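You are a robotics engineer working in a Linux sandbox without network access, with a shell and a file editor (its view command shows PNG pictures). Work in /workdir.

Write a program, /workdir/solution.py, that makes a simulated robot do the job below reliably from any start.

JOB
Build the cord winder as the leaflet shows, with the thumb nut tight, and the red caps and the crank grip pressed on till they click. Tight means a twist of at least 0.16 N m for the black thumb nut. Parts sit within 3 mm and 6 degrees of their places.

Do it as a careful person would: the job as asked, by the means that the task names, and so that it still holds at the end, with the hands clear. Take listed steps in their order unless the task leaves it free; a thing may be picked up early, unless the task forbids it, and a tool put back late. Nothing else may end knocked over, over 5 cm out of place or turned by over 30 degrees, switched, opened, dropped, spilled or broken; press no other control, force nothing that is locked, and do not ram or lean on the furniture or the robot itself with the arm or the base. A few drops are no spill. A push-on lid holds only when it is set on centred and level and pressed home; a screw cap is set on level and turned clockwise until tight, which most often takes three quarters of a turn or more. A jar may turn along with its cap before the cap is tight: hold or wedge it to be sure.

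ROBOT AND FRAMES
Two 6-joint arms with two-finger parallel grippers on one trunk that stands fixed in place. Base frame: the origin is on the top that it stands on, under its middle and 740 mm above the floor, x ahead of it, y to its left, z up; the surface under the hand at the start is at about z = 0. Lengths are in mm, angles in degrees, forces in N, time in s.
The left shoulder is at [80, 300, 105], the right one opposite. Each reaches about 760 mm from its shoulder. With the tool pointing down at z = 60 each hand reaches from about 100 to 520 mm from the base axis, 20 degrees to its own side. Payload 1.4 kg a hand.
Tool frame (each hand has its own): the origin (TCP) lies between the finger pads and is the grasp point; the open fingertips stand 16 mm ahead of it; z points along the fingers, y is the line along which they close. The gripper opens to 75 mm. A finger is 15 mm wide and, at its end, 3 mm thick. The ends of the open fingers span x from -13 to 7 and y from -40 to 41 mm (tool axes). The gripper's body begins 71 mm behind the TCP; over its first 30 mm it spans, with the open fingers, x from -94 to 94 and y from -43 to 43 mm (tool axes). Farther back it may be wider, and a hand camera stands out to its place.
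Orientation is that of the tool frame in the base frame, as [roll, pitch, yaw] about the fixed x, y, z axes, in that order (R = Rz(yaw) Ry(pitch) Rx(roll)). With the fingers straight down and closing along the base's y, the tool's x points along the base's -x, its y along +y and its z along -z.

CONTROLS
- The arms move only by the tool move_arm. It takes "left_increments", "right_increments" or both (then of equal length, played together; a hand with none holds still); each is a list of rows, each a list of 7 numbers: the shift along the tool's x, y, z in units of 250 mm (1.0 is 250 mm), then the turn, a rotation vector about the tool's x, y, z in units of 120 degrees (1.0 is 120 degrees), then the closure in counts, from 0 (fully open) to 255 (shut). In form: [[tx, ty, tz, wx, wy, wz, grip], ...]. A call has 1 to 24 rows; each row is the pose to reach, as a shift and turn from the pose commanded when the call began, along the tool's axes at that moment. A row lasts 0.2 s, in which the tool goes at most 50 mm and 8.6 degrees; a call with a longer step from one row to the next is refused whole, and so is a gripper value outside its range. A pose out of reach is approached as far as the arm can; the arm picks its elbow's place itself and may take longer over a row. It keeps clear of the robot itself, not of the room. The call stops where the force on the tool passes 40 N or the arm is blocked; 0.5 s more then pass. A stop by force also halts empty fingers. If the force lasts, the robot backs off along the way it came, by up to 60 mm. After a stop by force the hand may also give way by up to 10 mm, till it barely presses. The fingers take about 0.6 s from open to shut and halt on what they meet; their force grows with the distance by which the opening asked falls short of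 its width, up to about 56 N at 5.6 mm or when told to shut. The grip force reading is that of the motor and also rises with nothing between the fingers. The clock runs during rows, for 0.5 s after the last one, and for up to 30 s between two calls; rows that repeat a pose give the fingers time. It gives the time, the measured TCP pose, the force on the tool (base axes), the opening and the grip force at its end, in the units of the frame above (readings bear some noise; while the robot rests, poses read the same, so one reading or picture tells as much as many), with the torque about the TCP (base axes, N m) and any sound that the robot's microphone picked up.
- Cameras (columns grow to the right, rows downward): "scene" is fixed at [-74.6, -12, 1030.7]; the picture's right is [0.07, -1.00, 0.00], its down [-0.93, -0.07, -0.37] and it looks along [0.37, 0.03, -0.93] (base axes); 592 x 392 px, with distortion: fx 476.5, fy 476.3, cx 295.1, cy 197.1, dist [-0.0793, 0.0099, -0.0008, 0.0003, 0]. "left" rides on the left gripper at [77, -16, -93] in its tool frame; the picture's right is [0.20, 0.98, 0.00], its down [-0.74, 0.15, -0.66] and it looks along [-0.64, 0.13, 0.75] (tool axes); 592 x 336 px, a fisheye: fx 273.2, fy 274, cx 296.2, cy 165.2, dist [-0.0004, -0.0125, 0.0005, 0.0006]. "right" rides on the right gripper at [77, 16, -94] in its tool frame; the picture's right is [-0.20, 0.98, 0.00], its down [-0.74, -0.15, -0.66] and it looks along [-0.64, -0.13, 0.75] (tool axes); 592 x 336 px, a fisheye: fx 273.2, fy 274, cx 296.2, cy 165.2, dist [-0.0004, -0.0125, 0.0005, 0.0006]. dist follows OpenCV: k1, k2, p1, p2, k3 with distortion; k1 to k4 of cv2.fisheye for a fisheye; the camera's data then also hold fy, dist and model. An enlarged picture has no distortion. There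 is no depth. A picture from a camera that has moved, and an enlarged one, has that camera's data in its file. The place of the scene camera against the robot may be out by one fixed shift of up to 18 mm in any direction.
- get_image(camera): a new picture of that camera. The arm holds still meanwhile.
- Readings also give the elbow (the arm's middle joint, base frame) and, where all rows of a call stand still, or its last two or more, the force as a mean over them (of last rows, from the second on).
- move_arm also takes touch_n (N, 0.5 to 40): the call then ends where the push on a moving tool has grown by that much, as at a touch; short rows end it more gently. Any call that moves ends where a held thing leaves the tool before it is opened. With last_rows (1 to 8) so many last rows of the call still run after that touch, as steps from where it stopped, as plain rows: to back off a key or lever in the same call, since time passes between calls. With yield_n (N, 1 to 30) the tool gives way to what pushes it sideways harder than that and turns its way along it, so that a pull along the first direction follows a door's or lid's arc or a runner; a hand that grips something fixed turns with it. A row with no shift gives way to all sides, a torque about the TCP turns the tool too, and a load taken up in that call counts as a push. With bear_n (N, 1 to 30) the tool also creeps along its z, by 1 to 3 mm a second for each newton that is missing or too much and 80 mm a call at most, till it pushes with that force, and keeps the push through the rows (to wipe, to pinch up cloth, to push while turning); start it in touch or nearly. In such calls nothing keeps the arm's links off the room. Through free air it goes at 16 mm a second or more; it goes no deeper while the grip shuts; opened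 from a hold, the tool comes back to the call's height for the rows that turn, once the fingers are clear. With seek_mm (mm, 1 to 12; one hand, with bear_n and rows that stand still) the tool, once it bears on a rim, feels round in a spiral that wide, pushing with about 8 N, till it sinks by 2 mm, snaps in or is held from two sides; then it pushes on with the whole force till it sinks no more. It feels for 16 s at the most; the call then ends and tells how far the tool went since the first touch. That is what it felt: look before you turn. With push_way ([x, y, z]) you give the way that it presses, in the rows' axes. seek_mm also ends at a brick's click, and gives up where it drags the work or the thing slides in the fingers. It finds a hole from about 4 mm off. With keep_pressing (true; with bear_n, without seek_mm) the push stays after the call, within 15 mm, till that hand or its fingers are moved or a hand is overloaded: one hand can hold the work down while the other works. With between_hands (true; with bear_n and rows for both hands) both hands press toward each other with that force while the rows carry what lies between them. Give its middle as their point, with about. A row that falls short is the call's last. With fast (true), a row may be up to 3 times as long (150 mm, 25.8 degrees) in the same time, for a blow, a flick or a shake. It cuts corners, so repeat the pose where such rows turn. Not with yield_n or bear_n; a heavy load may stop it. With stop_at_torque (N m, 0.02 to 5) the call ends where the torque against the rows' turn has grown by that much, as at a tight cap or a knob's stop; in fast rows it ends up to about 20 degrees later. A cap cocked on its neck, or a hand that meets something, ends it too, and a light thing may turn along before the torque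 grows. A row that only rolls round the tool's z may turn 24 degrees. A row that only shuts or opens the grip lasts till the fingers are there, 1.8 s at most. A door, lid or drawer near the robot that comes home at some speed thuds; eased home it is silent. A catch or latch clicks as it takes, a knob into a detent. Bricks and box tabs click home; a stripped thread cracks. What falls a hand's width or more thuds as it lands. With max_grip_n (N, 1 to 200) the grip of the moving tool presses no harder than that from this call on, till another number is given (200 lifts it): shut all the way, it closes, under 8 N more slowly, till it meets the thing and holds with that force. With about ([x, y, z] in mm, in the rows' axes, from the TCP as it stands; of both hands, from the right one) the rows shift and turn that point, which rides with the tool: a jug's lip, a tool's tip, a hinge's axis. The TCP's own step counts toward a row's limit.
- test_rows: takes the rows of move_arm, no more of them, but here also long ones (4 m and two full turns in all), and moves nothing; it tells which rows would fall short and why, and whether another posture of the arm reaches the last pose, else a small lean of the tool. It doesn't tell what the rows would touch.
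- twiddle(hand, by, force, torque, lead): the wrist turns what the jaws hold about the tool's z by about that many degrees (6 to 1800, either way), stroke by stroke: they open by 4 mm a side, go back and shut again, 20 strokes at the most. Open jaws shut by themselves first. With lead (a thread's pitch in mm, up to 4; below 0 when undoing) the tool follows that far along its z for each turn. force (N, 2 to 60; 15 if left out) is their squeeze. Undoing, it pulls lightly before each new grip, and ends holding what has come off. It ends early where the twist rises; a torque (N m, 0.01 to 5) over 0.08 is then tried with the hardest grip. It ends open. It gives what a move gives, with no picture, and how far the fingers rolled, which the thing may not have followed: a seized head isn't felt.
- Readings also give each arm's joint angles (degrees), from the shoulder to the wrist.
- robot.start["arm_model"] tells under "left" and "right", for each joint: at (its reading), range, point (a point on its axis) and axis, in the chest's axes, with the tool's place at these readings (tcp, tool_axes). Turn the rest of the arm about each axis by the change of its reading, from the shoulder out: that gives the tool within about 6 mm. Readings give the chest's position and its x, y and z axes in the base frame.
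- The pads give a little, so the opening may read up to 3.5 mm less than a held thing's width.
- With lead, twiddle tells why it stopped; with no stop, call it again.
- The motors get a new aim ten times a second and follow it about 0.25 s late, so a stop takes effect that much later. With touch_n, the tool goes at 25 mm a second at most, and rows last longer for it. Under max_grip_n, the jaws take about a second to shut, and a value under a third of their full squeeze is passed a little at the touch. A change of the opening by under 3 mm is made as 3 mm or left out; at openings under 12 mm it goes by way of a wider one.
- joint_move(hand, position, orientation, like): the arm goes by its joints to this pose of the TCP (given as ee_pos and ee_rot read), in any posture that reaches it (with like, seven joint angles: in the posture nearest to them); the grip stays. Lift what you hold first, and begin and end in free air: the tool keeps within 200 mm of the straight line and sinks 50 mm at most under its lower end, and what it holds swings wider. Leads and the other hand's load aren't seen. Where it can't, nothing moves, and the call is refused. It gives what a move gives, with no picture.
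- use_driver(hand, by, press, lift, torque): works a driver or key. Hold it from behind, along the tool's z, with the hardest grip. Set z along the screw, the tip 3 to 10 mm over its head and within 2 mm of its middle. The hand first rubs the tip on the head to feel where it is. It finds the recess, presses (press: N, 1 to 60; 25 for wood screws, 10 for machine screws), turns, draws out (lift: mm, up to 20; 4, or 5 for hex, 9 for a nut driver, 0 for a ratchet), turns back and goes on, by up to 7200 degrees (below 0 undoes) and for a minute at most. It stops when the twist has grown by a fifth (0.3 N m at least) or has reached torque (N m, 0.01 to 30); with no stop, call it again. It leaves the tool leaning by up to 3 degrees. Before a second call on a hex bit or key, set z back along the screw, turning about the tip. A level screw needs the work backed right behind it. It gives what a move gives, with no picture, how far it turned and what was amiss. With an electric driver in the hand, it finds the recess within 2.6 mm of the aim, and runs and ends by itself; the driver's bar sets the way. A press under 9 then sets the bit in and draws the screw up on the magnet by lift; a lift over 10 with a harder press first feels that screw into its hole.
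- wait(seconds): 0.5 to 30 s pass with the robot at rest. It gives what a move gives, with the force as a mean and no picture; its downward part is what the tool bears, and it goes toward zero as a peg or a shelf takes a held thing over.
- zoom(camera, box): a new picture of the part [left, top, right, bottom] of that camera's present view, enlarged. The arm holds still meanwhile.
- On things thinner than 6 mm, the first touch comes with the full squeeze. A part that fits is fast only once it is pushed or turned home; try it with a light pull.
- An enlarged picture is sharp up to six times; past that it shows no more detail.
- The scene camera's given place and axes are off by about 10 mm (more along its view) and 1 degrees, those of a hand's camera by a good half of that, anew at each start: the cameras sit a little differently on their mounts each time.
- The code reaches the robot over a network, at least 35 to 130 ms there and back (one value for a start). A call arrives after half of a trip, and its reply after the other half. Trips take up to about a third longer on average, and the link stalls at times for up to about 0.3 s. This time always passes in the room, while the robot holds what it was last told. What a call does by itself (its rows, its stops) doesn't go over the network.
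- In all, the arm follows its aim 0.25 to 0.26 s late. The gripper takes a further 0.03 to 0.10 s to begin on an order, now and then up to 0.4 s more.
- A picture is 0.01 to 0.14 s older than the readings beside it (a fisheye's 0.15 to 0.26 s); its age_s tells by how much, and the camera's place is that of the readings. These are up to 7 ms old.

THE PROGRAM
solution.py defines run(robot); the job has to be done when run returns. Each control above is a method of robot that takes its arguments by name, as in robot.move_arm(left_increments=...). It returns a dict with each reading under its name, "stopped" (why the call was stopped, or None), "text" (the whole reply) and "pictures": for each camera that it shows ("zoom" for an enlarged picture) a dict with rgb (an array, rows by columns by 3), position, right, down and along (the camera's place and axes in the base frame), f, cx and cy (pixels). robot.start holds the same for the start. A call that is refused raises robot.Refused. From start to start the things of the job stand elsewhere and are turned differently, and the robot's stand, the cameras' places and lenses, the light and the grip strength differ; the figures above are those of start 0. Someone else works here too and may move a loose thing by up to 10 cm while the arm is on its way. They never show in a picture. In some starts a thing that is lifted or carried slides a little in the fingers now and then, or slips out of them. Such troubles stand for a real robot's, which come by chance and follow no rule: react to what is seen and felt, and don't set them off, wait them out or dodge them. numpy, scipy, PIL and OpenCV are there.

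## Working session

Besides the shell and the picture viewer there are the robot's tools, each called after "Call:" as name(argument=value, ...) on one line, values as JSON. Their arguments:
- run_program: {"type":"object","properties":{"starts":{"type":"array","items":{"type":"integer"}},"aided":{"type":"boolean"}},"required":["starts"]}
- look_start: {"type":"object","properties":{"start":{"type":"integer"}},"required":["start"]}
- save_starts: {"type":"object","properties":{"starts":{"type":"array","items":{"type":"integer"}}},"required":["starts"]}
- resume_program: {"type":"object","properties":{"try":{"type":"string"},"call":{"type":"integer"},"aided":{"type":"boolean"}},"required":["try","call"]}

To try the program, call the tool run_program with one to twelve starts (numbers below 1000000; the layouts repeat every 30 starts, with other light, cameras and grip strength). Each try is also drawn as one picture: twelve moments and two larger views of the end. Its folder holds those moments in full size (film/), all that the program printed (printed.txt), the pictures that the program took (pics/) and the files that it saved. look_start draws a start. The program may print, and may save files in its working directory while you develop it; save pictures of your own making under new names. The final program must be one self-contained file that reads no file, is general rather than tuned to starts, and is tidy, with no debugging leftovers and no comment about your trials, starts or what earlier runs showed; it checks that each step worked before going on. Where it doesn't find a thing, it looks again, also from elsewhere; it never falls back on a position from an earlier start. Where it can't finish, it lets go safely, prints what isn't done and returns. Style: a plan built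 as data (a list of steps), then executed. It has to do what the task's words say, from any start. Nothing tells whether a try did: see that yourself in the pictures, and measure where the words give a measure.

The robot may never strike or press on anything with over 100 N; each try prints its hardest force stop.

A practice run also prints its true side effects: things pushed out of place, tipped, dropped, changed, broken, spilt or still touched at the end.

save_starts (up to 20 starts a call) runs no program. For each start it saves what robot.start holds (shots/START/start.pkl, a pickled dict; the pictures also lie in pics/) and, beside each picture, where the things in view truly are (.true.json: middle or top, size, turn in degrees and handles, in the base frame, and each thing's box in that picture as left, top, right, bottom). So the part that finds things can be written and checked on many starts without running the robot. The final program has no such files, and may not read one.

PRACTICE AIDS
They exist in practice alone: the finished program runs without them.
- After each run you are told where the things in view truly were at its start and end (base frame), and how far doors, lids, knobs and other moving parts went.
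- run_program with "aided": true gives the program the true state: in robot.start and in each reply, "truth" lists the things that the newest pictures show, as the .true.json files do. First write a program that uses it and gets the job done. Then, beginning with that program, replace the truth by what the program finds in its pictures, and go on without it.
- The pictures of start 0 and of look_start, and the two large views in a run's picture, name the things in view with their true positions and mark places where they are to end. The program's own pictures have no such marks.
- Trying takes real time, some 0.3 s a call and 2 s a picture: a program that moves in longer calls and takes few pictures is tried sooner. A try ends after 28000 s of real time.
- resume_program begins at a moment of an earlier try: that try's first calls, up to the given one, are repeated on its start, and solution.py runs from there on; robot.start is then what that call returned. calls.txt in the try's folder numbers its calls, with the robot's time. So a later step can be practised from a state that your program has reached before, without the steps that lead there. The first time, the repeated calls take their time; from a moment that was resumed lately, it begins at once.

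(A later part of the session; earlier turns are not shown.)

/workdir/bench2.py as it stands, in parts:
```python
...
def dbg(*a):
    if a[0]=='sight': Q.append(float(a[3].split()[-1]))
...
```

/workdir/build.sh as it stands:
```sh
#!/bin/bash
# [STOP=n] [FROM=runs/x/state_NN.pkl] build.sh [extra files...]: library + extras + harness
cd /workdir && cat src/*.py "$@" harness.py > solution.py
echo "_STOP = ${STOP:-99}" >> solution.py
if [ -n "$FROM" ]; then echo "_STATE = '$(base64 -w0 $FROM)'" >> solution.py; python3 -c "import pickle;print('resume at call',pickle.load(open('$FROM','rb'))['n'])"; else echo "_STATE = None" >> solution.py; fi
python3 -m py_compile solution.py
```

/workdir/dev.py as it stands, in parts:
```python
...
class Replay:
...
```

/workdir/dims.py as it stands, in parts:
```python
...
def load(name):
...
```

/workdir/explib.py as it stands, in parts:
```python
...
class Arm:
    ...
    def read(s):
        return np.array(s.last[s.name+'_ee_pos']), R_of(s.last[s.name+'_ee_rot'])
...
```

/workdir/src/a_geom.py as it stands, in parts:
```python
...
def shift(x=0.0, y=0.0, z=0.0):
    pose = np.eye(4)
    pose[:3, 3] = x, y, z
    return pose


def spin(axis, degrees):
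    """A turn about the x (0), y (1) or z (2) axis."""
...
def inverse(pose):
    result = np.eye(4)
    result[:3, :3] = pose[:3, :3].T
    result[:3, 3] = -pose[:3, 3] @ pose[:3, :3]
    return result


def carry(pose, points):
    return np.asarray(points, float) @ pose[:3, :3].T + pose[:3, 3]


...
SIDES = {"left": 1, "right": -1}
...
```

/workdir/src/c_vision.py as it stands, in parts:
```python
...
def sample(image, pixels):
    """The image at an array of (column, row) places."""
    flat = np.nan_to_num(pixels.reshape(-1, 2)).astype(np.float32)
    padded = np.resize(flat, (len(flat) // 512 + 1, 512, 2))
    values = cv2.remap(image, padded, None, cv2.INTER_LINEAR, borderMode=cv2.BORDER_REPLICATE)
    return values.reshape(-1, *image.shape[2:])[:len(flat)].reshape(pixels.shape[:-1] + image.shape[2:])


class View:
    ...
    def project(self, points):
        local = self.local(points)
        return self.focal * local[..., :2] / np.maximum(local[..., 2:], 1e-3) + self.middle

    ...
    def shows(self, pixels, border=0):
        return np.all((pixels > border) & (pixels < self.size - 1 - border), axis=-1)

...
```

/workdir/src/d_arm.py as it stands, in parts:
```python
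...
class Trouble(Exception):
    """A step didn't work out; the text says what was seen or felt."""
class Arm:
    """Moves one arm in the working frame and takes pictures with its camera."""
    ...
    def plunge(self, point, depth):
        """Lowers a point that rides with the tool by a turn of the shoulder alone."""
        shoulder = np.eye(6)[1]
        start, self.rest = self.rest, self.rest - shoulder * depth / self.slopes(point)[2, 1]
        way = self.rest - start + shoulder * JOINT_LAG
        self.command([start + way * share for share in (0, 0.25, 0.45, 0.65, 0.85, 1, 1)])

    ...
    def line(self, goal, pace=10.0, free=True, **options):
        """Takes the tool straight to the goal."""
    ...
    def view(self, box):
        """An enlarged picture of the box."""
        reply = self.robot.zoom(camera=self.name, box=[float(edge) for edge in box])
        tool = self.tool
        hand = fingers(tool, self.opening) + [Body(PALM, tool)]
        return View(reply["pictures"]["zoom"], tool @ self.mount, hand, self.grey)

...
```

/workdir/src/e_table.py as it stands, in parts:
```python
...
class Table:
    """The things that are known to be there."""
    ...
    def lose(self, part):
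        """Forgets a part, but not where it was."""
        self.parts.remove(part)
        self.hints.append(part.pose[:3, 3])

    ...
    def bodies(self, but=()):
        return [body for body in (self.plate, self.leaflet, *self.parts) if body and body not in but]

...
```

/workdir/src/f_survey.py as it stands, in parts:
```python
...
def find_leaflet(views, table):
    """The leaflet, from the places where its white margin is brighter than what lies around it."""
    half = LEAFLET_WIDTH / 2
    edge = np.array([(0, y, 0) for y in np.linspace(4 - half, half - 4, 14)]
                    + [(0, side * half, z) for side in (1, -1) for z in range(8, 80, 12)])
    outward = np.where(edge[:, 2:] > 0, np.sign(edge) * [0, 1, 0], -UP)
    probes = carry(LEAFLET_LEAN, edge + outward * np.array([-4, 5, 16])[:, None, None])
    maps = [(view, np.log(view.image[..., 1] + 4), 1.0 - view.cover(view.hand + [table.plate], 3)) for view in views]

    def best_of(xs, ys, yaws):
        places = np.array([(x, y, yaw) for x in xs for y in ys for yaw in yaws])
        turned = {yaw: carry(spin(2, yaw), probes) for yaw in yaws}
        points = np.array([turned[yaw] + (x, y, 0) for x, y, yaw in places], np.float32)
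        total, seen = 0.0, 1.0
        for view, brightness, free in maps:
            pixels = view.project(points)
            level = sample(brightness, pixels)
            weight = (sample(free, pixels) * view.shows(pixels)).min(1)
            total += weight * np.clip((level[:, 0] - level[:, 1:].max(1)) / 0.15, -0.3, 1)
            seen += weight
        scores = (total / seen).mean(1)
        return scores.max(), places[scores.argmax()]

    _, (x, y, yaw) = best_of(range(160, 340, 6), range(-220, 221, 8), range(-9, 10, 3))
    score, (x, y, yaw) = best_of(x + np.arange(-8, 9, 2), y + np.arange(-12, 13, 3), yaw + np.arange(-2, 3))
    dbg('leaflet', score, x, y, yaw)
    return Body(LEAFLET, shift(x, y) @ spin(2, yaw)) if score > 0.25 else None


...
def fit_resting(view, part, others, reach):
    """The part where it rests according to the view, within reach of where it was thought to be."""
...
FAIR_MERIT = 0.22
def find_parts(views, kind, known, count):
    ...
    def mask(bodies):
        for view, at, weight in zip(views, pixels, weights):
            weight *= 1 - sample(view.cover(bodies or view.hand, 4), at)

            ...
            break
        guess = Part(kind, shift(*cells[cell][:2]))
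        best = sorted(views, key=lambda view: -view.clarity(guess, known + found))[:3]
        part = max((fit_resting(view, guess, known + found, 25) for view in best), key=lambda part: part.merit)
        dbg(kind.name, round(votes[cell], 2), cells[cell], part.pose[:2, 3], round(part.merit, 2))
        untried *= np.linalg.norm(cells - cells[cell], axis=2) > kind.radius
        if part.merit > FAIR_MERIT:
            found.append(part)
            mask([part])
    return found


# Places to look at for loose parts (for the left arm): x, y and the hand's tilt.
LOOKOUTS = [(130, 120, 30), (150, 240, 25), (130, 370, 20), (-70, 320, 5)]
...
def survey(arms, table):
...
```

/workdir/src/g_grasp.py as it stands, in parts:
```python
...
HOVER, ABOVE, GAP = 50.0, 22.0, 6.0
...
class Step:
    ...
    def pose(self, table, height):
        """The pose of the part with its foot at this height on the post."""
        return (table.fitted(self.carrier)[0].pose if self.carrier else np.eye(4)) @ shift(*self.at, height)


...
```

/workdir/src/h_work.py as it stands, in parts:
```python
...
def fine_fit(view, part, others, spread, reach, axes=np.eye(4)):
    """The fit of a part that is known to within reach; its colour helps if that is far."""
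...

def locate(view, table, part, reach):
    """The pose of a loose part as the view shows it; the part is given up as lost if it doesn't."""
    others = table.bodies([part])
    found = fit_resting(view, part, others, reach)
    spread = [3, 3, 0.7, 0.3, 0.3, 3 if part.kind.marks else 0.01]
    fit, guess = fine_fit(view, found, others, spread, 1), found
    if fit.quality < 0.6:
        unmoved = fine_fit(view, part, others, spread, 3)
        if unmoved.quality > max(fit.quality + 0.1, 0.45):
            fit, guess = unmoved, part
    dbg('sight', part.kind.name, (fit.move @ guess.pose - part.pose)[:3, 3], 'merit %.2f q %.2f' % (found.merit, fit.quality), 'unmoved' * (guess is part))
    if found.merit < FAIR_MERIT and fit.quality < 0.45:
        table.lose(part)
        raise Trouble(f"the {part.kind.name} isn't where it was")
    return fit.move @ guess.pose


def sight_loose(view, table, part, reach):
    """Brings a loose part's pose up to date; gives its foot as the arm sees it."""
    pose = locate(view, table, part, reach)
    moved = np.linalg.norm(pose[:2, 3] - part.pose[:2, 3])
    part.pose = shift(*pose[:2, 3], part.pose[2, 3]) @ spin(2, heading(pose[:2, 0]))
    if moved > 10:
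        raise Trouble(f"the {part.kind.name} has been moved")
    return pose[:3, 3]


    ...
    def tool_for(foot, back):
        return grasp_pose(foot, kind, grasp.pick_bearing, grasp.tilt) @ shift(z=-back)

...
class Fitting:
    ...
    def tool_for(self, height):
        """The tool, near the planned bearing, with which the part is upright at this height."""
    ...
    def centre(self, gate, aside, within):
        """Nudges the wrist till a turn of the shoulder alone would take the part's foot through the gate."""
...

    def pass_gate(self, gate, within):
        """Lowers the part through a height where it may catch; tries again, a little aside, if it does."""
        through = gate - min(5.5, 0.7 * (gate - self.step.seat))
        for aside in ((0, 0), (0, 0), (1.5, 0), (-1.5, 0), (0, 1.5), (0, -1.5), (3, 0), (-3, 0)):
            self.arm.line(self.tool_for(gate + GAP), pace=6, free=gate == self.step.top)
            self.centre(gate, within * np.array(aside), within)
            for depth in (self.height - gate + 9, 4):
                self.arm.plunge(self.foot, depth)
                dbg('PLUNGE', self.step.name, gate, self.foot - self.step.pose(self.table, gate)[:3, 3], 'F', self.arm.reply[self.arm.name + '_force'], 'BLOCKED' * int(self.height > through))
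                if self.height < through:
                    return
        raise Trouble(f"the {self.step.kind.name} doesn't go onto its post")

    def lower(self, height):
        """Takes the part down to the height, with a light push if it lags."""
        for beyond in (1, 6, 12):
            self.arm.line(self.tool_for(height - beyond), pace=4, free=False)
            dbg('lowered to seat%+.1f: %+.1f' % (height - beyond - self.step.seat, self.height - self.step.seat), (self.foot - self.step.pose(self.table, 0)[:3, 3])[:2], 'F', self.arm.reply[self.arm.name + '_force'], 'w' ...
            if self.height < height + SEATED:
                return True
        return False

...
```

```bash
cd /workdir && python3 - <<'E'
def rep(old,new):
    global s
    assert s.count(old)>=1,old
    s=s.replace(old,new)
s=open('src/h_work.py').read()
a=s.index('def locate'); b=s.index('def sight_loose')
s=s[:a]+'''def along_sight(camera, point, rise):
    """The shift, along the camera's line of sight, that raises the point by so much."""
    ray = point - camera[:3, 3]
    return shift(*(ray * rise / ray[2]))


def locate(view, table, part, reach):
    """The pose of a loose part as the view shows it; the part is given up as lost if it doesn't."""
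    others = table.bodies([part])
    found = fit_resting(view, part, others, reach)
    rough = along_sight(view.camera, found.middle, part.pose[2, 3] - found.pose[2, 3]) @ found.pose
    best = 0.42, rough if found.merit > FAIR_MERIT else None
    for guess, doubt in ((found, 1), (part, 3), (part, 1.5)):
        fit = fine_fit(view, guess, others, [3, 3, 0.7, 0.3, 0.3, 3 if part.kind.marks else 0.01], doubt)
        if fit.quality > best[0] + 0.03:
            best = fit.quality, fit.move @ guess.pose
        if best[0] > 0.62:
            break
    dbg('sight', part.kind.name, best[1] is not None and (best[1] - part.pose)[:3, 3], 'merit %.2f q %.2f' % (found.merit, best[0]))
    if best[1] is None:
        table.lose(part)
        raise Trouble(f"the {part.kind.name} isn't where it was")
    return best[1]


'''+s[b:]
a=s.index('    def pass_gate'); b=s.index('    def lower')
s=s[:a]+'''    def plunge(self, gate):
        """Lowers the part at the gate, pushing harder if it seems to be part way in; tells whether it is through."""
        through = gate - min(5.5, 0.7 * (gate - self.step.seat))
        for depth, below in ((self.height - gate + 9, np.inf), (4, np.inf), (8, gate - 1)):
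            if through <= self.height < below:
                self.arm.plunge(self.foot, depth)
                dbg('PLUNGE', self.step.name, gate, self.foot - self.step.pose(self.table, gate)[:3, 3], 'F', self.arm.reply[self.arm.name + '_force'], 'BLOCKED' * int(self.height > through))
        return self.height < through

    def rest_on(self, gate):
        """A part that rests on a gate is at its height; what the looks missed lies along the line of sight."""
        arm, error = self.arm, self.height - gate
        move = along_sight(arm.tool @ arm.mount, self.foot, np.clip(error, -1, 0.3) - error)
        dbg('RESTS', move[:3, 3])
        arm.load.pose = inverse(arm.tool) @ move @ arm.tool @ arm.load.pose

    def pass_gate(self, gate, within):
        """Takes the part through a height where it may catch; tries again, a little aside, if it does."""
        for aside in ((0, 0), (0, 0), (0, 0), (1.5, 0), (-1.5, 0), (0, 1.5), (0, -1.5), (3, 0), (-3, 0)):
            self.arm.line(self.tool_for(gate + GAP), pace=6, free=gate == self.step.top)
            self.centre(gate, within * np.array(aside), within)
            if self.plunge(gate):
                return
            self.rest_on(gate)
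        raise Trouble(f"the {self.step.kind.name} doesn't go onto its post")

'''+s[b:]
open('src/h_work.py','w').write(s)
E
python3 bench2.py; ./build.sh
```

```text
z wide, z close, dx, dy, 10q wide, 10q close
orange disc      n= 12 [ 0.5  0.6 -0.1 -0.1  7.9  7.6] sd [0.4 0.3 0.3 0.4 0.2 0.2] worst [-0.3  0.8] 35 199 minq 7.2 34 340
yellow disc      n= 15 [ 1.3  1.2 -0.   0.3  8.7  8.3] sd [0.5 0.6 0.4 0.4 0.1 0.4] worst [-1.2  0.7] 34 535 minq 7.5 35 386
blue peg         n=108 [ 0.7  1.5 -0.9 -0.7  8.7  8. ] sd [0.7 1.  1.1 0.7 0.5 0.7] worst [ 3.3 -0.8] 15 384 minq 6.0 11 251
green crank grip n= 18 [ 0.8  2.3 -1.9 -0.5  8.6  7.5] sd [0.8 0.7 0.7 0.8 0.8 0.5] worst [-4.  -1.3] 13 551 minq 6.7 30 570
red cap          n= 35 [-0.2  2.4 -2.5 -0.5  8.6  8. ] sd [0.8 1.3 1.3 0.7 0.2 0.5] worst [-6.  -1.6] 17 140 minq 6.3 15 136
black thumb nut  n= 14 [ 1.7  1.7  0.3 -0.8  8.1  6.5] sd [0.5 0.8 0.7 0.7 0.2 0.2] worst [ 1.6 -2.3] 34 588 minq 6.1 13 421
grey roller      n= 33 [ 0.7  1.9 -1.1 -0.4  7.6  6.9] sd [0.8 0.9 0.5 0.8 0.5 0.4] worst [-2.4 -0.7] 30 84 minq 5.5 12 99
white ring       n= 37 [ 1.8  2.5 -0.7 -0.5  6.5  8.8] sd [0.5 0.6 0.4 0.8 0.7 0.3] worst [-0.8 -2.7] 16 398 minq 7.8 15 182
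time 25
```

Call:
run_program(starts=[40,41,42,43,44,45,46,47,48,49,64,66])

```text
start 40: the simulator could not run this start; take another

start 41: the simulator could not run this start; take another

start 42: the simulator could not run this start; take another

start 43: the simulator could not run this start; take another

start 44: the program ran to its end; ended at 1129 s after 577 calls; force stops 0; side effects: none; picture: runs/028_start44/film.png
truly, at the start (base frame, mm): orange disc middle [270.0, 211.0, 16.0], turned -65.0 degrees; yellow disc middle [254.0, -352.0, 14.0], turned -88.0 degrees; white ring middle [450.0, 35.0, 5.0], turned -72.0 degrees; white ring middle [445.0, -38.0, 5.0], turned -95.0 degrees; blue peg middle [457.0, 227.0, 31.0], turned -90.0 degrees; blue peg middle [403.0, 110.0, 31.0], turned -94.0 degrees; blue peg middle [500.0, 15.0, 31.0], turned -86.0 degrees; blue peg middle [501.0, 271.0, 31.0], turned -110.0 degrees; blue peg middle [460.0, 173.0, 31.0], turned -105.0 degrees; blue peg middle [449.0, 108.0, 31.0], turned -83.0 degrees; grey roller middle [522.0, -170.0, 15.0], turned -51.0 degrees; grey roller middle [423.0, -355.0, 15.0], turned -96.0 degrees; black thumb nut middle [473.0, -89.0, 9.0], turned -90.0 degrees; green crank grip middle [444.0, -196.0, 20.0], turned -109.0 degrees; red cap middle [545.0, -233.0, 8.0], turned -103.0 degrees; red cap middle [389.0, -224.0, 8.0], turned -123.0 degrees
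truly, at the end (base frame, mm): orange disc middle [333.0, -4.0, 46.0], turned -88.0 degrees; yellow disc middle [333.0, -4.0, 102.0], turned -28.0 degrees; white ring middle [333.0, -5.0, 121.0], turned -97.0 degrees; white ring middle [333.0, -5.0, 25.0], turned -88.0 degrees; blue peg middle [335.0, -56.0, 69.0], turned -151.0 degrees; blue peg middle [379.0, -29.0, 69.0], turned -68.0 degrees; blue peg middle [287.0, 20.0, 69.0], turned -85.0 degrees; blue peg middle [332.0, 48.0, 69.0], turned -126.0 degrees; blue peg middle [378.0, 23.0, 69.0], turned -156.0 degrees; blue peg middle [289.0, -32.0, 69.0], turned -110.0 degrees; grey roller middle [312.0, -145.0, 61.0], turned -54.0 degrees; grey roller middle [354.0, -145.0, 61.0], turned -58.0 degrees; black thumb nut middle [333.0, -5.0, 136.0], turned -95.0 degrees; green crank grip middle [305.0, -57.0, 116.0], turned -83.0 degrees; red cap middle [312.0, -145.0, 85.0], turned -77.0 degrees; red cap middle [354.0, -145.0, 85.0], turned -107.0 degrees
The cord winder is built.

start 45: the simulator could not run this start; take another

start 46: the program did not end by itself; ended at 60 s after 58 calls; force stops 0; side effects: none; picture: runs/028_start46/film.png
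truly, at the start (base frame, mm): orange disc middle [293.0, 233.0, 16.0], turned -122.0 degrees; yellow disc middle [230.0, -324.0, 14.0], turned -112.0 degrees; white ring middle [508.0, -25.0, 5.0], turned -99.0 degrees; white ring middle [461.0, 32.0, 5.0], turned -92.0 degrees; blue peg middle [428.0, 259.0, 31.0], turned -78.0 degrees; blue peg middle [462.0, 179.0, 31.0], turned -65.0 degrees; blue peg middle [454.0, 137.0, 31.0], turned -94.0 degrees; blue peg middle [572.0, 182.0, 31.0], turned -106.0 degrees; blue peg middle [514.0, 235.0, 31.0], turned -66.0 degrees; blue peg middle [532.0, 156.0, 31.0], turned -112.0 degrees; grey roller middle [448.0, -236.0, 15.0], turned -71.0 degrees; grey roller middle [385.0, -358.0, 15.0], turned -111.0 degrees; black thumb nut middle [465.0, -89.0, 9.0], turned -71.0 degrees; green crank grip middle [384.0, -253.0, 20.0], turned -123.0 degrees; red cap middle [397.0, -306.0, 8.0], turned -86.0 degrees; red cap middle [436.0, -355.0, 8.0], turned -110.0 degrees
truly, at the end (base frame, mm): orange disc middle [293.0, 233.0, 16.0], turned -122.0 degrees; yellow disc middle [230.0, -324.0, 14.0], turned -112.0 degrees; white ring middle [508.0, -25.0, 5.0], turned -99.0 degrees; white ring middle [461.0, 32.0, 5.0], turned -92.0 degrees; blue peg middle [428.0, 259.0, 31.0], turned -78.0 degrees; blue peg middle [462.0, 179.0, 31.0], turned -65.0 degrees; blue peg middle [454.0, 137.0, 31.0], turned -94.0 degrees; blue peg middle [572.0, 182.0, 31.0], turned -106.0 degrees; blue peg middle [514.0, 235.0, 31.0], turned -66.0 degrees; blue peg middle [532.0, 156.0, 31.0], turned -112.0 degrees; grey roller middle [448.0, -236.0, 15.0], turned -71.0 degrees; grey roller middle [385.0, -358.0, 15.0], turned -111.0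 degrees; black thumb nut middle [465.0, -89.0, 9.0], turned -71.0 degrees; green crank grip middle [384.0, -253.0, 20.0], turned -123.0 degrees; red cap middle [397.0, -306.0, 8.0], turned -86.0 degrees; red cap middle [436.0, -355.0, 8.0], turned -110.0 degrees

start 47: the simulator could not run this start; take another

start 48: the simulator could not run this start; take another

start 49: the simulator could not run this start; take another

start 64: the simulator could not run this start; take another

start 66: the simulator could not run this start; take another
```

```bash
cd /workdir; df -h . /tmp | cat; free -m; du -sh runs; ls runs | grep 028; ls -la runs/028_start46; tail -3 runs/028_start46/out.txt; cat runs/028_start46/printed.txt; tail -2 runs/028_start46/calls.txt | cut -c1-200; tail -1 runs/028_start44/out.txt
```

```text
Filesystem      Size  Used Avail Use% Mounted on
/dev/vda        252G  6.1G   76G   8% /
/dev/vda        252G  6.1G   76G   8% /
               total        used        free      shared  buff/cache   available
Mem:            3984         317        3734          13         112        3667
Swap:              0           0           0
4.3G	runs
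028_start40
028_start41
028_start42
028_start43
028_start44
028_start45
028_start46
028_start47
028_start48
028_start49
028_start64
028_start66
total 7288
drwxr-xr-x  4 agent agent    4096 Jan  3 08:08 .
drwxr-xr-x 71 agent agent    4096 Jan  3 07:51 ..
-rw-r--r--  1 agent agent     978 Jan  1  1970 calls.txt
-rw-r--r--  1 agent agent       0 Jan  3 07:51 events.pkl
drwxr-xr-x  2 agent agent    4096 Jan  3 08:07 film
-rw-r--r--  1 agent agent 1357529 Jan  1  1970 film.png
-rw-r--r--  1 agent agent  191133 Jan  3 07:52 fits.pkl
-rw-r--r--  1 agent agent    1340 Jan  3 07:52 out.txt
drwxr-xr-x  2 agent agent    4096 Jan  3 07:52 pics
-rw-r--r--  1 agent agent       0 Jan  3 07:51 printed.txt
-rw-r--r--  1 agent agent 5781032 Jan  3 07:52 rec.pkl
-rw-r--r--  1 agent agent  101036 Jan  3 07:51 solution.py
[58 60] red cap 0.57 [  63. -243.    8.] [  67.16 -246.81] 0.65
[58 60] red cap 0.54 [ 105. -294.    8.] [ 105.9  -296.52] 0.58
[58 60] black thumb nut 0.64 [132.  -27.   12.5] [132.11 -27.47] 0.61
57 58.9 s zoom
58 60.3 s move_arm
[577 1129] real time 2412.8423204421997
```

```bash
cd /workdir && dmesg 2>/dev/null | tail -5 | cut -c1-200; for r in runs/028_*; do echo $r $(tail -1 $r/out.txt | cut -c1-60) $(stat -c %y $r/out.txt | cut -c12-19); done; cat > t21.py <<'E'
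exec(open('/workdir/dev.py').read())
import resource
def dbg(*a): pass
print('base',resource.getrusage(0).ru_maxrss/1e3)
robot=Replay('028_start44'); robot.rec=robot.rec[:70]; print('rec',resource.getrusage(0).ru_maxrss/1e3)
arms,table=[Arm(robot,n) for n in SIDES],Table(); t=time.process_time()
try: survey(arms,table)
except End: pass
print('survey',resource.getrusage(0).ru_maxrss/1e3,time.process_time()-t,len(table.parts))
E
python3 t21.py
```

```text
runs/028_start40 [58 61] right [331.07 -53.01 0.21 0.22 0.13 0.01 -0 08:01:53
runs/028_start41 [58 60] blue peg 0.5 [174. 231. 25.] [133.35 195.96] 0.62 08:01:52
runs/028_start42 [58 63] right [331.55 -52.53 -0.27 0.15 0.41 -0.19 0 08:01:50
runs/028_start43 [58 60] red cap 0.57 [ 90. -177. 8.] [ 89.56 -178.74] 0 08:01:53
runs/028_start44 [577 1129] real time 2412.8423204421997 08:31:49
runs/028_start45 [58 62] right [333.38 -58.69 0.46 -0.41 0.64 -0.3 0 07:52:42
runs/028_start46 [58 60] black thumb nut 0.64 [132. -27. 12.5] [132.11 -27 07:52:41
runs/028_start47 [58 60] black thumb nut 0.62 [159. -36. 12.5] [159.65 -38 08:01:52
runs/028_start48 [58 61] black thumb nut 0.63 [168. -12. 12.5] [166.08 -15 08:01:53
runs/028_start49 [58 61] blue peg 0.49 [147. 336. 25.] [148.57 337.78] 0.72 08:01:52
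runs/028_start64 [58 62] black thumb nut 0.6 [126. -42. 12.5] [127.39 -42. 08:01:51
runs/028_start66 [58 65] blue peg 0.48 [ 78. 261. 25.] [ 81.93 263.17] 0.7 08:01:53
base 100.788
rec 124.468
survey 544.684 13.683995982 16
```

```bash
cd /workdir && rm -rf runs/028_start4[0-35-9] runs/028_start6*; python3 - <<'E'
def rep(old,new):
    global s
    assert s.count(old)>=1,old
    s=s.replace(old,new)
s=open('src/f_survey.py').read()
rep("""            mask([part])
    return found
""","""            mask([part])
    for view in views:
        view.maps.clear()
    return found
""")
open('src/f_survey.py','w').write(s)
E
python3 t21.py; cat > t22.py <<'E'
exec(open('/workdir/dev.py').read())
import resource
def dbg(*a): print(int(resource.getrusage(0).ru_maxrss/1e3),a[0],end='; ')
robot=Replay('028_start44'); robot.rec=robot.rec[:70]
arms,table=[Arm(robot,n) for n in SIDES],Table()
survey(arms,table)
E
python3 t22.py
```

```text
base 101.268
rec 124.948
survey 431.968 13.252815435 16
137 camera; 137 camera; 170 plate q; 170 plate q; 183 left; 226 plate q; 226 plate q; 240 right; 431 leaflet; 431 orange disc; 431 yellow disc; 431 blue peg; 431 blue peg; 431 blue peg; 431 blue peg; 431 blue peg; 431 blue peg; 431 green crank grip; 431 red cap; 431 red cap; 431 black thumb nut; 431 grey roller; 431 grey roller; 431 white ring; 431 white ring; 
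```

```bash
cd /workdir && python3 - <<'E'
def rep(old,new):
    global s
    assert s.count(old)>=1,old
    s=s.replace(old,new)
s=open('src/f_survey.py').read()
a=s.index("    maps = [(view, np.log"); b=s.index("    dbg('leaflet'")
s=s[:a]+'''    covers = [view.cover(view.hand + [table.plate], 3) for view in views]

    def best_of(xs, ys, yaw):
        places = np.array([(x, y, 0) for x in xs for y in ys])
        points = carry(spin(2, yaw), probes) + places[:, None, None]
        total, seen = 0.0, 1.0
        for view, cover in zip(views, covers):
            pixels = view.project(points)
            level = np.log(sample(view.image[..., 1], pixels) + 4)
            weight = ((sample(cover, pixels) == 0) & view.shows(pixels)).all(1)
            total += weight * np.clip((level[:, 0] - level[:, 1:].max(1)) / 0.15, -0.3, 1)
            seen += weight
        scores = (total / seen).mean(1)
        return scores.max(), *places[scores.argmax(), :2], yaw

    _, x, y, yaw = max(best_of(range(160, 340, 6), range(-220, 221, 8), yaw) for yaw in range(-9, 10, 3))
    score, x, y, yaw = max(best_of(x + np.arange(-8, 9, 2), y + np.arange(-12, 13, 3), yaw + more)
                           for more in range(-2, 3))
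'''+s[b:]
open('src/f_survey.py','w').write(s)
E
python3 t22.py; sed -i 's/a\[0\],end/*a[:5*(a[0]=="leaflet")],end/' t22.py; python3 t22.py | grep -o "leaflet[^;]*"; grep leaflet runs/028_start44/out.txt; ./build.sh
```

```text
137 camera; 137 camera; 170 plate q; 170 plate q; 184 left; 226 plate q; 226 plate q; 240 right; 255 leaflet; 329 orange disc; 329 yellow disc; 329 blue peg; 329 blue peg; 329 blue peg; 329 blue peg; 329 blue peg; 329 blue peg; 329 green crank grip; 329 red cap; 329 red cap; 329 black thumb nut; 329 grey roller; 329 grey roller; 329 white ring; 329 white ring; leaflet 0.7802681417176186 206 148 -1
[58 97] leaflet 0.7812432721136252 206 148 -1
```

Call:
run_program(starts=[40,41,42,43,45,47,48,49,64])

```text
start 40: the program ran to its end; ended at 882 s after 558 calls; force stops 0; side effects: none; picture: runs/029_start40/film.png
truly, at the start (base frame, mm): orange disc middle [289.0, 231.0, 16.0], turned -86.0 degrees; yellow disc middle [285.0, -308.0, 14.0], turned -115.0 degrees; white ring middle [491.0, 70.0, 5.0], turned -101.0 degrees; white ring middle [432.0, 59.0, 5.0], turned -90.0 degrees; blue peg middle [547.0, 222.0, 31.0], turned -81.0 degrees; blue peg middle [445.0, 221.0, 31.0], turned -116.0 degrees; blue peg middle [402.0, 185.0, 31.0], turned -123.0 degrees; blue peg middle [485.0, 230.0, 31.0], turned -94.0 degrees; blue peg middle [424.0, 128.0, 31.0], turned -116.0 degrees; blue peg middle [382.0, 110.0, 31.0], turned -80.0 degrees; grey roller middle [507.0, -174.0, 15.0], turned -67.0 degrees; grey roller middle [437.0, -284.0, 15.0], turned -110.0 degrees; black thumb nut middle [493.0, -76.0, 9.0], turned -78.0 degrees; green crank grip middle [423.0, -209.0, 20.0], turned -99.0 degrees; red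 cap middle [491.0, -233.0, 8.0], turned -89.0 degrees; red cap middle [571.0, -333.0, 8.0], turned -63.0 degrees
truly, at the end (base frame, mm): orange disc middle [333.0, -5.0, 46.0], turned -92.0 degrees; yellow disc middle [333.0, -5.0, 102.0], turned -92.0 degrees; white ring middle [333.0, -5.0, 121.0], turned -123.0 degrees; white ring middle [333.0, -5.0, 25.0], turned -108.0 degrees; blue peg middle [289.0, 22.0, 69.0], turned -106.0 degrees; blue peg middle [379.0, 19.0, 69.0], turned -168.0 degrees; blue peg middle [332.0, -57.0, 69.0], turned -169.0 degrees; blue peg middle [335.0, 47.0, 69.0], turned -111.0 degrees; blue peg middle [288.0, -30.0, 69.0], turned -138.0 degrees; blue peg middle [378.0, -33.0, 69.0], turned -56.0 degrees; grey roller middle [312.0, -145.0, 61.0], turned -71.0 degrees; grey roller middle [354.0, -145.0, 61.0], turned -85.0 degrees; black thumb nut middle [333.0, -5.0, 136.0], turned -83.0 degrees; green crank grip middle [273.0, -3.0, 116.0], turned -58.0 degrees; red cap middle [354.0, -145.0, 85.0], turned -70.0 degrees; red cap middle [312.0, -145.0, 85.0], turned -17.0 degrees
The cord winder is built.

start 41: the program ran to its end; ended at 891 s after 573 calls; force stops 0; side effects: none; picture: runs/029_start41/film.png
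truly, at the start (base frame, mm): orange disc middle [262.0, 203.0, 16.0], turned -103.0 degrees; yellow disc middle [272.0, -289.0, 14.0], turned -89.0 degrees; white ring middle [384.0, 133.0, 5.0], turned -91.0 degrees; white ring middle [462.0, 6.0, 5.0], turned -106.0 degrees; blue peg middle [459.0, 241.0, 31.0], turned -114.0 degrees; blue peg middle [417.0, 248.0, 31.0], turned -121.0 degrees; blue peg middle [510.0, 85.0, 31.0], turned -105.0 degrees; blue peg middle [434.0, 186.0, 31.0], turned -70.0 degrees; blue peg middle [516.0, 169.0, 31.0], turned -92.0 degrees; blue peg middle [463.0, 133.0, 31.0], turned -123.0 degrees; grey roller middle [460.0, -230.0, 15.0], turned -94.0 degrees; grey roller middle [395.0, -279.0, 15.0], turned -102.0 degrees; black thumb nut middle [437.0, -112.0, 9.0], turned -87.0 degrees; green crank grip middle [487.0, -167.0, 20.0], turned -82.0 degrees; red cap middle [532.0, -244.0, 8.0], turned -94.0 degrees; red cap middle [584.0, -259.0, 8.0], turned -122.0 degrees
truly, at the end (base frame, mm): orange disc middle [333.0, -4.0, 46.0], turned -152.0 degrees; yellow disc middle [333.0, -5.0, 102.0], turned -32.0 degrees; white ring middle [333.0, -5.0, 121.0], turned -112.0 degrees; white ring middle [333.0, -5.0, 25.0], turned -103.0 degrees; blue peg middle [379.0, 20.0, 69.0], turned 179.0 degrees; blue peg middle [377.0, -32.0, 69.0], turned -111.0 degrees; blue peg middle [289.0, 23.0, 69.0], turned -116.0 degrees; blue peg middle [331.0, -56.0, 69.0], turned -126.0 degrees; blue peg middle [335.0, 48.0, 69.0], turned -103.0 degrees; blue peg middle [287.0, -29.0, 69.0], turned -157.0 degrees; grey roller middle [312.0, -145.0, 61.0], turned -90.0 degrees; grey roller middle [354.0, -145.0, 61.0], turned -78.0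 degrees; black thumb nut middle [333.0, -5.0, 136.0], turned -82.0 degrees; green crank grip middle [302.0, -56.0, 116.0], turned -54.0 degrees; red cap middle [354.0, -145.0, 85.0], turned -83.0 degrees; red cap middle [312.0, -145.0, 85.0], turned -96.0 degrees
The cord winder is built.

start 42: the program ran to its end; ended at 916 s after 582 calls; force stops 0; side effects: none; picture: runs/029_start42/film.png
truly, at the start (base frame, mm): orange disc middle [253.0, 195.0, 16.0], turned -101.0 degrees; yellow disc middle [250.0, -352.0, 14.0], turned -122.0 degrees; white ring middle [463.0, 66.0, 5.0], turned -103.0 degrees; white ring middle [450.0, 1.0, 5.0], turned -106.0 degrees; blue peg middle [398.0, 306.0, 31.0], turned -82.0 degrees; blue peg middle [446.0, 204.0, 31.0], turned -82.0 degrees; blue peg middle [403.0, 130.0, 31.0], turned -59.0 degrees; blue peg middle [491.0, 300.0, 31.0], turned -81.0 degrees; blue peg middle [461.0, 113.0, 31.0], turned -118.0 degrees; blue peg middle [447.0, 164.0, 31.0], turned -82.0 degrees; grey roller middle [395.0, -222.0, 15.0], turned -90.0 degrees; grey roller middle [413.0, -339.0, 15.0], turned -95.0 degrees; black thumb nut middle [489.0, -119.0, 9.0], turned -98.0 degrees; green crank grip middle [498.0, -170.0, 20.0], turned -84.0 degrees; red cap middle [468.0, -304.0, 8.0], turned -126.0 degrees; red cap middle [454.0, -203.0, 8.0], turned -77.0 degrees
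truly, at the end (base frame, mm): orange disc middle [333.0, -5.0, 46.0], turned -91.0 degrees; yellow disc middle [333.0, -5.0, 102.0], turned -31.0 degrees; white ring middle [333.0, -5.0, 121.0], turned -121.0 degrees; white ring middle [333.0, -5.0, 25.0], turned -121.0 degrees; blue peg middle [378.0, -31.0, 69.0], turned -93.0 degrees; blue peg middle [379.0, 21.0, 69.0], turned -142.0 degrees; blue peg middle [333.0, -56.0, 69.0], turned -95.0 degrees; blue peg middle [334.0, 48.0, 69.0], turned -97.0 degrees; blue peg middle [289.0, 22.0, 69.0], turned -125.0 degrees; blue peg middle [288.0, -30.0, 69.0], turned -111.0 degrees; grey roller middle [354.0, -145.0, 61.0], turned -95.0 degrees; grey roller middle [312.0, -145.0, 61.0], turned -78.0 degrees; black thumb nut middle [333.0, -5.0, 136.0], turned -103.0 degrees; green crank grip middle [302.0, -56.0, 116.0], turned -55.0 degrees; red cap middle [312.0, -145.0, 85.0], turned -94.0 degrees; red cap middle [354.0, -145.0, 85.0], turned -64.0 degrees
The cord winder is built.

start 43: the program ran to its end; ended at 848 s after 536 calls; force stops 0; side effects: none; picture: runs/029_start43/film.png
truly, at the start (base frame, mm): orange disc middle [308.0, 242.0, 16.0], turned -82.0 degrees; yellow disc middle [273.0, -357.0, 14.0], turned -54.0 degrees; white ring middle [512.0, 24.0, 5.0], turned -112.0 degrees; white ring middle [450.0, 58.0, 5.0], turned -89.0 degrees; blue peg middle [425.0, 291.0, 31.0], turned -113.0 degrees; blue peg middle [375.0, 123.0, 31.0], turned -60.0 degrees; blue peg middle [503.0, 81.0, 31.0], turned -126.0 degrees; blue peg middle [483.0, 256.0, 31.0], turned -79.0 degrees; blue peg middle [423.0, 124.0, 31.0], turned -119.0 degrees; blue peg middle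 [425.0, 171.0, 31.0], turned -91.0 degrees; grey roller middle [467.0, -258.0, 15.0], turned -75.0 degrees; grey roller middle [433.0, -350.0, 15.0], turned -87.0 degrees; black thumb nut middle [462.0, -116.0, 9.0], turned -77.0 degrees; green crank grip middle [513.0, -108.0, 20.0], turned -73.0 degrees; red cap middle [479.0, -175.0, 8.0], turned -100.0 degrees; red cap middle [421.0, -237.0, 8.0], turned -95.0 degrees
truly, at the end (base frame, mm): orange disc middle [333.0, -5.0, 46.0], turned -93.0 degrees; yellow disc middle [333.0, -5.0, 102.0], turned 27.0 degrees; white ring middle [333.0, -5.0, 121.0], turned -127.0 degrees; white ring middle [333.0, -5.0, 25.0], turned -105.0 degrees; blue peg middle [330.0, -57.0, 69.0], turned -175.0 degrees; blue peg middle [376.0, -33.0, 69.0], turned -36.0 degrees; blue peg middle [289.0, 23.0, 69.0], turned -130.0 degrees; blue peg middle [335.0, 47.0, 69.0], turned -97.0 degrees; blue peg middle [286.0, -28.0, 69.0], turned -150.0 degrees; blue peg middle [379.0, 19.0, 69.0], turned -144.0 degrees; grey roller middle [312.0, -145.0, 61.0], turned -68.0 degrees; grey roller middle [354.0, -145.0, 61.0], turned -49.0 degrees; black thumb nut middle [333.0, -5.0, 136.0], turned -65.0 degrees; green crank grip middle [361.0, -58.0, 116.0], turned -57.0 degrees; red cap middle [312.0, -145.0, 85.0], turned -84.0 degrees; red cap middle [354.0, -145.0, 85.0], turned -76.0 degrees
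The cord winder is built.

start 45: the program ran to its end; ended at 905 s after 565 calls; force stops 0; side effects: none; picture: runs/029_start45/film.png
truly, at the start (base frame, mm): orange disc middle [225.0, 213.0, 16.0], turned -128.0 degrees; yellow disc middle [292.0, -306.0, 14.0], turned -80.0 degrees; white ring middle [428.0, 81.0, 5.0], turned -127.0 degrees; white ring middle [452.0, -8.0, 5.0], turned -76.0 degrees; blue peg middle [432.0, 296.0, 31.0], turned -91.0 degrees; blue peg middle [435.0, 224.0, 31.0], turned -110.0 degrees; blue peg middle [512.0, 68.0, 31.0], turned -88.0 degrees; blue peg middle [393.0, 137.0, 31.0], turned -103.0 degrees; blue peg middle [490.0, 251.0, 31.0], turned -90.0 degrees; blue peg middle [502.0, -14.0, 31.0], turned -66.0 degrees; grey roller middle [429.0, -216.0, 15.0], turned -99.0 degrees; grey roller middle [436.0, -377.0, 15.0], turned -87.0 degrees; black thumb nut middle [486.0, -92.0, 9.0], turned -60.0 degrees; green crank grip middle [429.0, -167.0, 20.0], turned -94.0 degrees; red cap middle [483.0, -146.0, 8.0], turned -69.0 degrees; red cap middle [500.0, -351.0, 8.0], turned -117.0 degrees
truly, at the end (base frame, mm): orange disc middle [333.0, -4.0, 46.0], turned -145.0 degrees; yellow disc middle [333.0, -5.0, 102.0], turned -25.0 degrees; white ring middle [333.0, -5.0, 25.0], turned -168.0 degrees; white ring middle [333.0, -5.0, 121.0], turned -93.0 degrees; blue peg middle [338.0, -56.0, 69.0], turned -148.0 degrees; blue peg middle [376.0, 26.0, 69.0], turned -166.0 degrees; blue peg middle [329.0, 47.0, 69.0], turned -77.0 degrees; blue peg middle [380.0, -26.0, 69.0], turned -78.0 degrees; blue peg middle [291.0, -34.0, 69.0], turned -135.0 degrees; blue peg middle [286.0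, 17.0, 69.0], turned -40.0 degrees; grey roller middle [354.0, -145.0, 61.0], turned -84.0 degrees; grey roller middle [312.0, -145.0, 61.0], turned -63.0 degrees; black thumb nut middle [333.0, -5.0, 136.0], turned -58.0 degrees; green crank grip middle [308.0, -59.0, 116.0], turned -69.0 degrees; red cap middle [312.0, -145.0, 85.0], turned -69.0 degrees; red cap middle [354.0, -145.0, 85.0], turned -81.0 degrees
The cord winder is built.

start 47: the program ran to its end; ended at 51 s after 49 calls; force stops 0; side effects: none; picture: runs/029_start47/film.png
truly, at the start (base frame, mm): orange disc middle [191.0, 142.0, 16.0], turned -100.0 degrees; yellow disc middle [301.0, -315.0, 14.0], turned -116.0 degrees; white ring middle [440.0, 59.0, 5.0], turned -109.0 degrees; white ring middle [494.0, -38.0, 5.0], turned -81.0 degrees; blue peg middle [416.0, 282.0, 31.0], turned -110.0 degrees; blue peg middle [379.0, 205.0, 31.0], turned -66.0 degrees; blue peg middle [350.0, 122.0, 31.0], turned -64.0 degrees; blue peg middle [450.0, 161.0, 31.0], turned -72.0 degrees; blue peg middle [447.0, 219.0, 31.0], turned -78.0 degrees; blue peg middle [499.0, 99.0, 31.0], turned -112.0 degrees; grey roller middle [437.0, -263.0, 15.0], turned -107.0 degrees; grey roller middle [468.0, -320.0, 15.0], turned -93.0 degrees; black thumb nut middle [493.0, -99.0, 9.0], turned -84.0 degrees; green crank grip middle [493.0, -146.0, 20.0], turned -80.0 degrees; red cap middle [599.0, -173.0, 8.0], turned -122.0 degrees; red cap middle [519.0, -267.0, 8.0], turned -111.0 degrees
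truly, at the end (base frame, mm): orange disc middle [191.0, 142.0, 16.0], turned -100.0 degrees; yellow disc middle [301.0, -315.0, 14.0], turned -116.0 degrees; white ring middle [440.0, 59.0, 5.0], turned -109.0 degrees; white ring middle [494.0, -38.0, 5.0], turned -81.0 degrees; blue peg middle [416.0, 282.0, 31.0], turned -110.0 degrees; blue peg middle [379.0, 205.0, 31.0], turned -66.0 degrees; blue peg middle [350.0, 122.0, 31.0], turned -64.0 degrees; blue peg middle [450.0, 161.0, 31.0], turned -72.0 degrees; blue peg middle [447.0, 219.0, 31.0], turned -78.0 degrees; blue peg middle [499.0, 99.0, 31.0], turned -112.0 degrees; grey roller middle [437.0, -263.0, 15.0], turned -107.0 degrees; grey roller middle [468.0, -320.0, 15.0], turned -93.0 degrees; black thumb nut middle [493.0, -99.0, 9.0], turned -84.0 degrees; green crank grip middle [493.0, -146.0, 20.0], turned -80.0 degrees; red cap middle [599.0, -173.0, 8.0], turned -122.0 degrees; red cap middle [519.0, -267.0, 8.0], turned -111.0 degrees
Nothing is built: the right arm's views of the plate don't agree

start 48: the program ran to its end; ended at 849 s after 553 calls; force stops 0; side effects: none; picture: runs/029_start48/film.png
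truly, at the start (base frame, mm): orange disc middle [196.0, 143.0, 16.0], turned -60.0 degrees; yellow disc middle [202.0, -321.0, 14.0], turned -90.0 degrees; white ring middle [507.0, 18.0, 5.0], turned -106.0 degrees; white ring middle [447.0, 20.0, 5.0], turned -124.0 degrees; blue peg middle [374.0, 136.0, 31.0], turned -112.0 degrees; blue peg middle [382.0, 208.0, 31.0], turned -98.0 degrees; blue peg middle [514.0, 85.0, 31.0], turned -68.0 degrees; blue peg middle [475.0, 317.0, 31.0], turned -82.0 degrees; blue peg middle [468.0, 252.0, 31.0], turned -81.0 degrees; blue peg middle [486.0, 191.0, 31.0], turned -69.0 degrees; grey roller middle [427.0, -266.0, 15.0], turned -104.0 degrees; grey roller middle [404.0, -342.0, 15.0], turned -70.0 degrees; black thumb nut middle [500.0, -74.0, 9.0], turned -68.0 degrees; green crank grip middle [488.0, -190.0, 20.0], turned -124.0 degrees; red cap middle [443.0, -211.0, 8.0], turned -110.0 degrees; red cap middle [524.0, -274.0, 8.0], turned -104.0 degrees
truly, at the end (base frame, mm): orange disc middle [333.0, -5.0, 46.0], turned -90.0 degrees; yellow disc middle [333.0, -5.0, 102.0], turned 31.0 degrees; white ring middle [333.0, -5.0, 121.0], turned -113.0 degrees; white ring middle [333.0, -4.0, 25.0], turned -147.0 degrees; blue peg middle [333.0, -57.0, 69.0], turned -147.0 degrees; blue peg middle [378.0, -31.0, 69.0], turned -96.0 degrees; blue peg middle [287.0, 21.0, 69.0], turned -135.0 degrees; blue peg middle [287.0, -31.0, 69.0], turned -132.0 degrees; blue peg middle [377.0, 21.0, 69.0], turned -136.0 degrees; blue peg middle [332.0, 47.0, 69.0], turned -69.0 degrees; grey roller middle [312.0, -145.0, 61.0], turned -96.0 degrees; grey roller middle [354.0, -145.0, 61.0], turned -34.0 degrees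; black thumb nut middle [333.0, -5.0, 136.0], turned -56.0 degrees; green crank grip middle [363.0, -56.0, 116.0], turned -99.0 degrees; red cap middle [354.0, -145.0, 85.0], turned -95.0 degrees; red cap middle [312.0, -145.0, 85.0], turned -74.0 degrees
lower white ring: the white ring isn't where it was
The cord winder is built.

start 49: the program ran to its end; ended at 924 s after 581 calls; force stops 0; side effects: none; picture: runs/029_start49/film.png
truly, at the start (base frame, mm): orange disc middle [327.0, 195.0, 16.0], turned -97.0 degrees; yellow disc middle [270.0, -335.0, 14.0], turned -111.0 degrees; white ring middle [442.0, 52.0, 5.0], turned -81.0 degrees; white ring middle [435.0, -26.0, 5.0], turned -77.0 degrees; blue peg middle [462.0, 233.0, 31.0], turned -82.0 degrees; blue peg middle [451.0, 195.0, 31.0], turned -85.0 degrees; blue peg middle [453.0, 150.0, 31.0], turned -82.0 degrees; blue peg middle [478.0, 276.0, 31.0], turned -88.0 degrees; blue peg middle [514.0, 200.0, 31.0], turned -114.0 degrees; blue peg middle [503.0, 0.0, 31.0], turned -87.0 degrees; grey roller middle [505.0, -148.0, 15.0], turned -83.0 degrees; grey roller middle [565.0, -294.0, 15.0], turned -101.0 degrees; black thumb nut middle [449.0, -82.0, 9.0], turned -109.0 degrees; green crank grip middle [408.0, -235.0, 20.0], turned -94.0 degrees; red cap middle [430.0, -326.0, 8.0], turned -100.0 degrees; red cap middle [509.0, -218.0, 8.0], turned -78.0 degrees
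truly, at the end (base frame, mm): orange disc middle [334.0, -5.0, 46.0], turned -151.0 degrees; yellow disc middle [333.0, -5.0, 102.0], turned -91.0 degrees; white ring middle [333.0, -5.0, 25.0], turned -97.0 degrees; white ring middle [333.0, -5.0, 121.0], turned -68.0 degrees; blue peg middle [333.0, -57.0, 69.0], turned -137.0 degrees; blue peg middle [378.0, -32.0, 69.0], turned -77.0 degrees; blue peg middle [288.0, -30.0, 69.0], turned -118.0 degrees; blue peg middle [379.0, 20.0, 69.0], turned -158.0 degrees; blue peg middle [335.0, 47.0, 69.0], turned -127.0 degrees; blue peg middle [289.0, 22.0, 69.0], turned -86.0 degrees; grey roller middle [354.0, -145.0, 61.0], turned -84.0 degrees; grey roller middle [312.0, -145.0, 61.0], turned -79.0 degrees; black thumb nut middle [333.0, -5.0, 136.0], turned -146.0 degrees; green crank grip middle [273.0, -3.0, 116.0], turned -51.0 degrees; red cap middle [354.0, -145.0, 85.0], turned -69.0 degrees; red cap middle [312.0, -145.0, 85.0], turned -56.0 degrees
The cord winder is built.

start 64: the program ran to its end; ended at 868 s after 549 calls; force stops 0; side effects: none; picture: runs/029_start64/film.png
truly, at the start (base frame, mm): orange disc middle [197.0, 175.0, 16.0], turned -97.0 degrees; yellow disc middle [294.0, -293.0, 14.0], turned -108.0 degrees; white ring middle [449.0, 38.0, 5.0], turned -81.0 degrees; white ring middle [488.0, -32.0, 5.0], turned -126.0 degrees; blue peg middle [365.0, 146.0, 31.0], turned -65.0 degrees; blue peg middle [418.0, 227.0, 31.0], turned -90.0 degrees; blue peg middle [404.0, 117.0, 31.0], turned -87.0 degrees; blue peg middle [520.0, 272.0, 31.0], turned -85.0 degrees; blue peg middle [511.0, 232.0, 31.0], turned -124.0 degrees; blue peg middle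 [473.0, 156.0, 31.0], turned -58.0 degrees; grey roller middle [523.0, -128.0, 15.0], turned -54.0 degrees; grey roller middle [464.0, -265.0, 15.0], turned -77.0 degrees; black thumb nut middle [461.0, -102.0, 9.0], turned -66.0 degrees; green crank grip middle [466.0, -184.0, 20.0], turned -95.0 degrees; red cap middle [550.0, -269.0, 8.0], turned -96.0 degrees; red cap middle [555.0, -231.0, 8.0], turned -104.0 degrees
truly, at the end (base frame, mm): orange disc middle [334.0, -5.0, 46.0], turned -151.0 degrees; yellow disc middle [333.0, -5.0, 102.0], turned -91.0 degrees; white ring middle [333.0, -5.0, 25.0], turned -93.0 degrees; white ring middle [333.0, -5.0, 121.0], turned -97.0 degrees; blue peg middle [378.0, -32.0, 69.0], turned -46.0 degrees; blue peg middle [333.0, -57.0, 69.0], turned -143.0 degrees; blue peg middle [379.0, 20.0, 69.0], turned -131.0 degrees; blue peg middle [289.0, 22.0, 69.0], turned -114.0 degrees; blue peg middle [335.0, 47.0, 69.0], turned -140.0 degrees; blue peg middle [288.0, -30.0, 69.0], turned -95.0 degrees; grey roller middle [312.0, -145.0, 61.0], turned -64.0 degrees; grey roller middle [354.0, -145.0, 61.0], turned -48.0 degrees; black thumb nut middle [333.0, -5.0, 136.0], turned -76.0 degrees; green crank grip middle [273.0, -4.0, 116.0], turned -58.0 degrees; red cap middle [354.0, -145.0, 85.0], turned -80.0 degrees; red cap middle [312.0, -145.0, 85.0], turned -79.0 degrees
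The cord winder is built.
```

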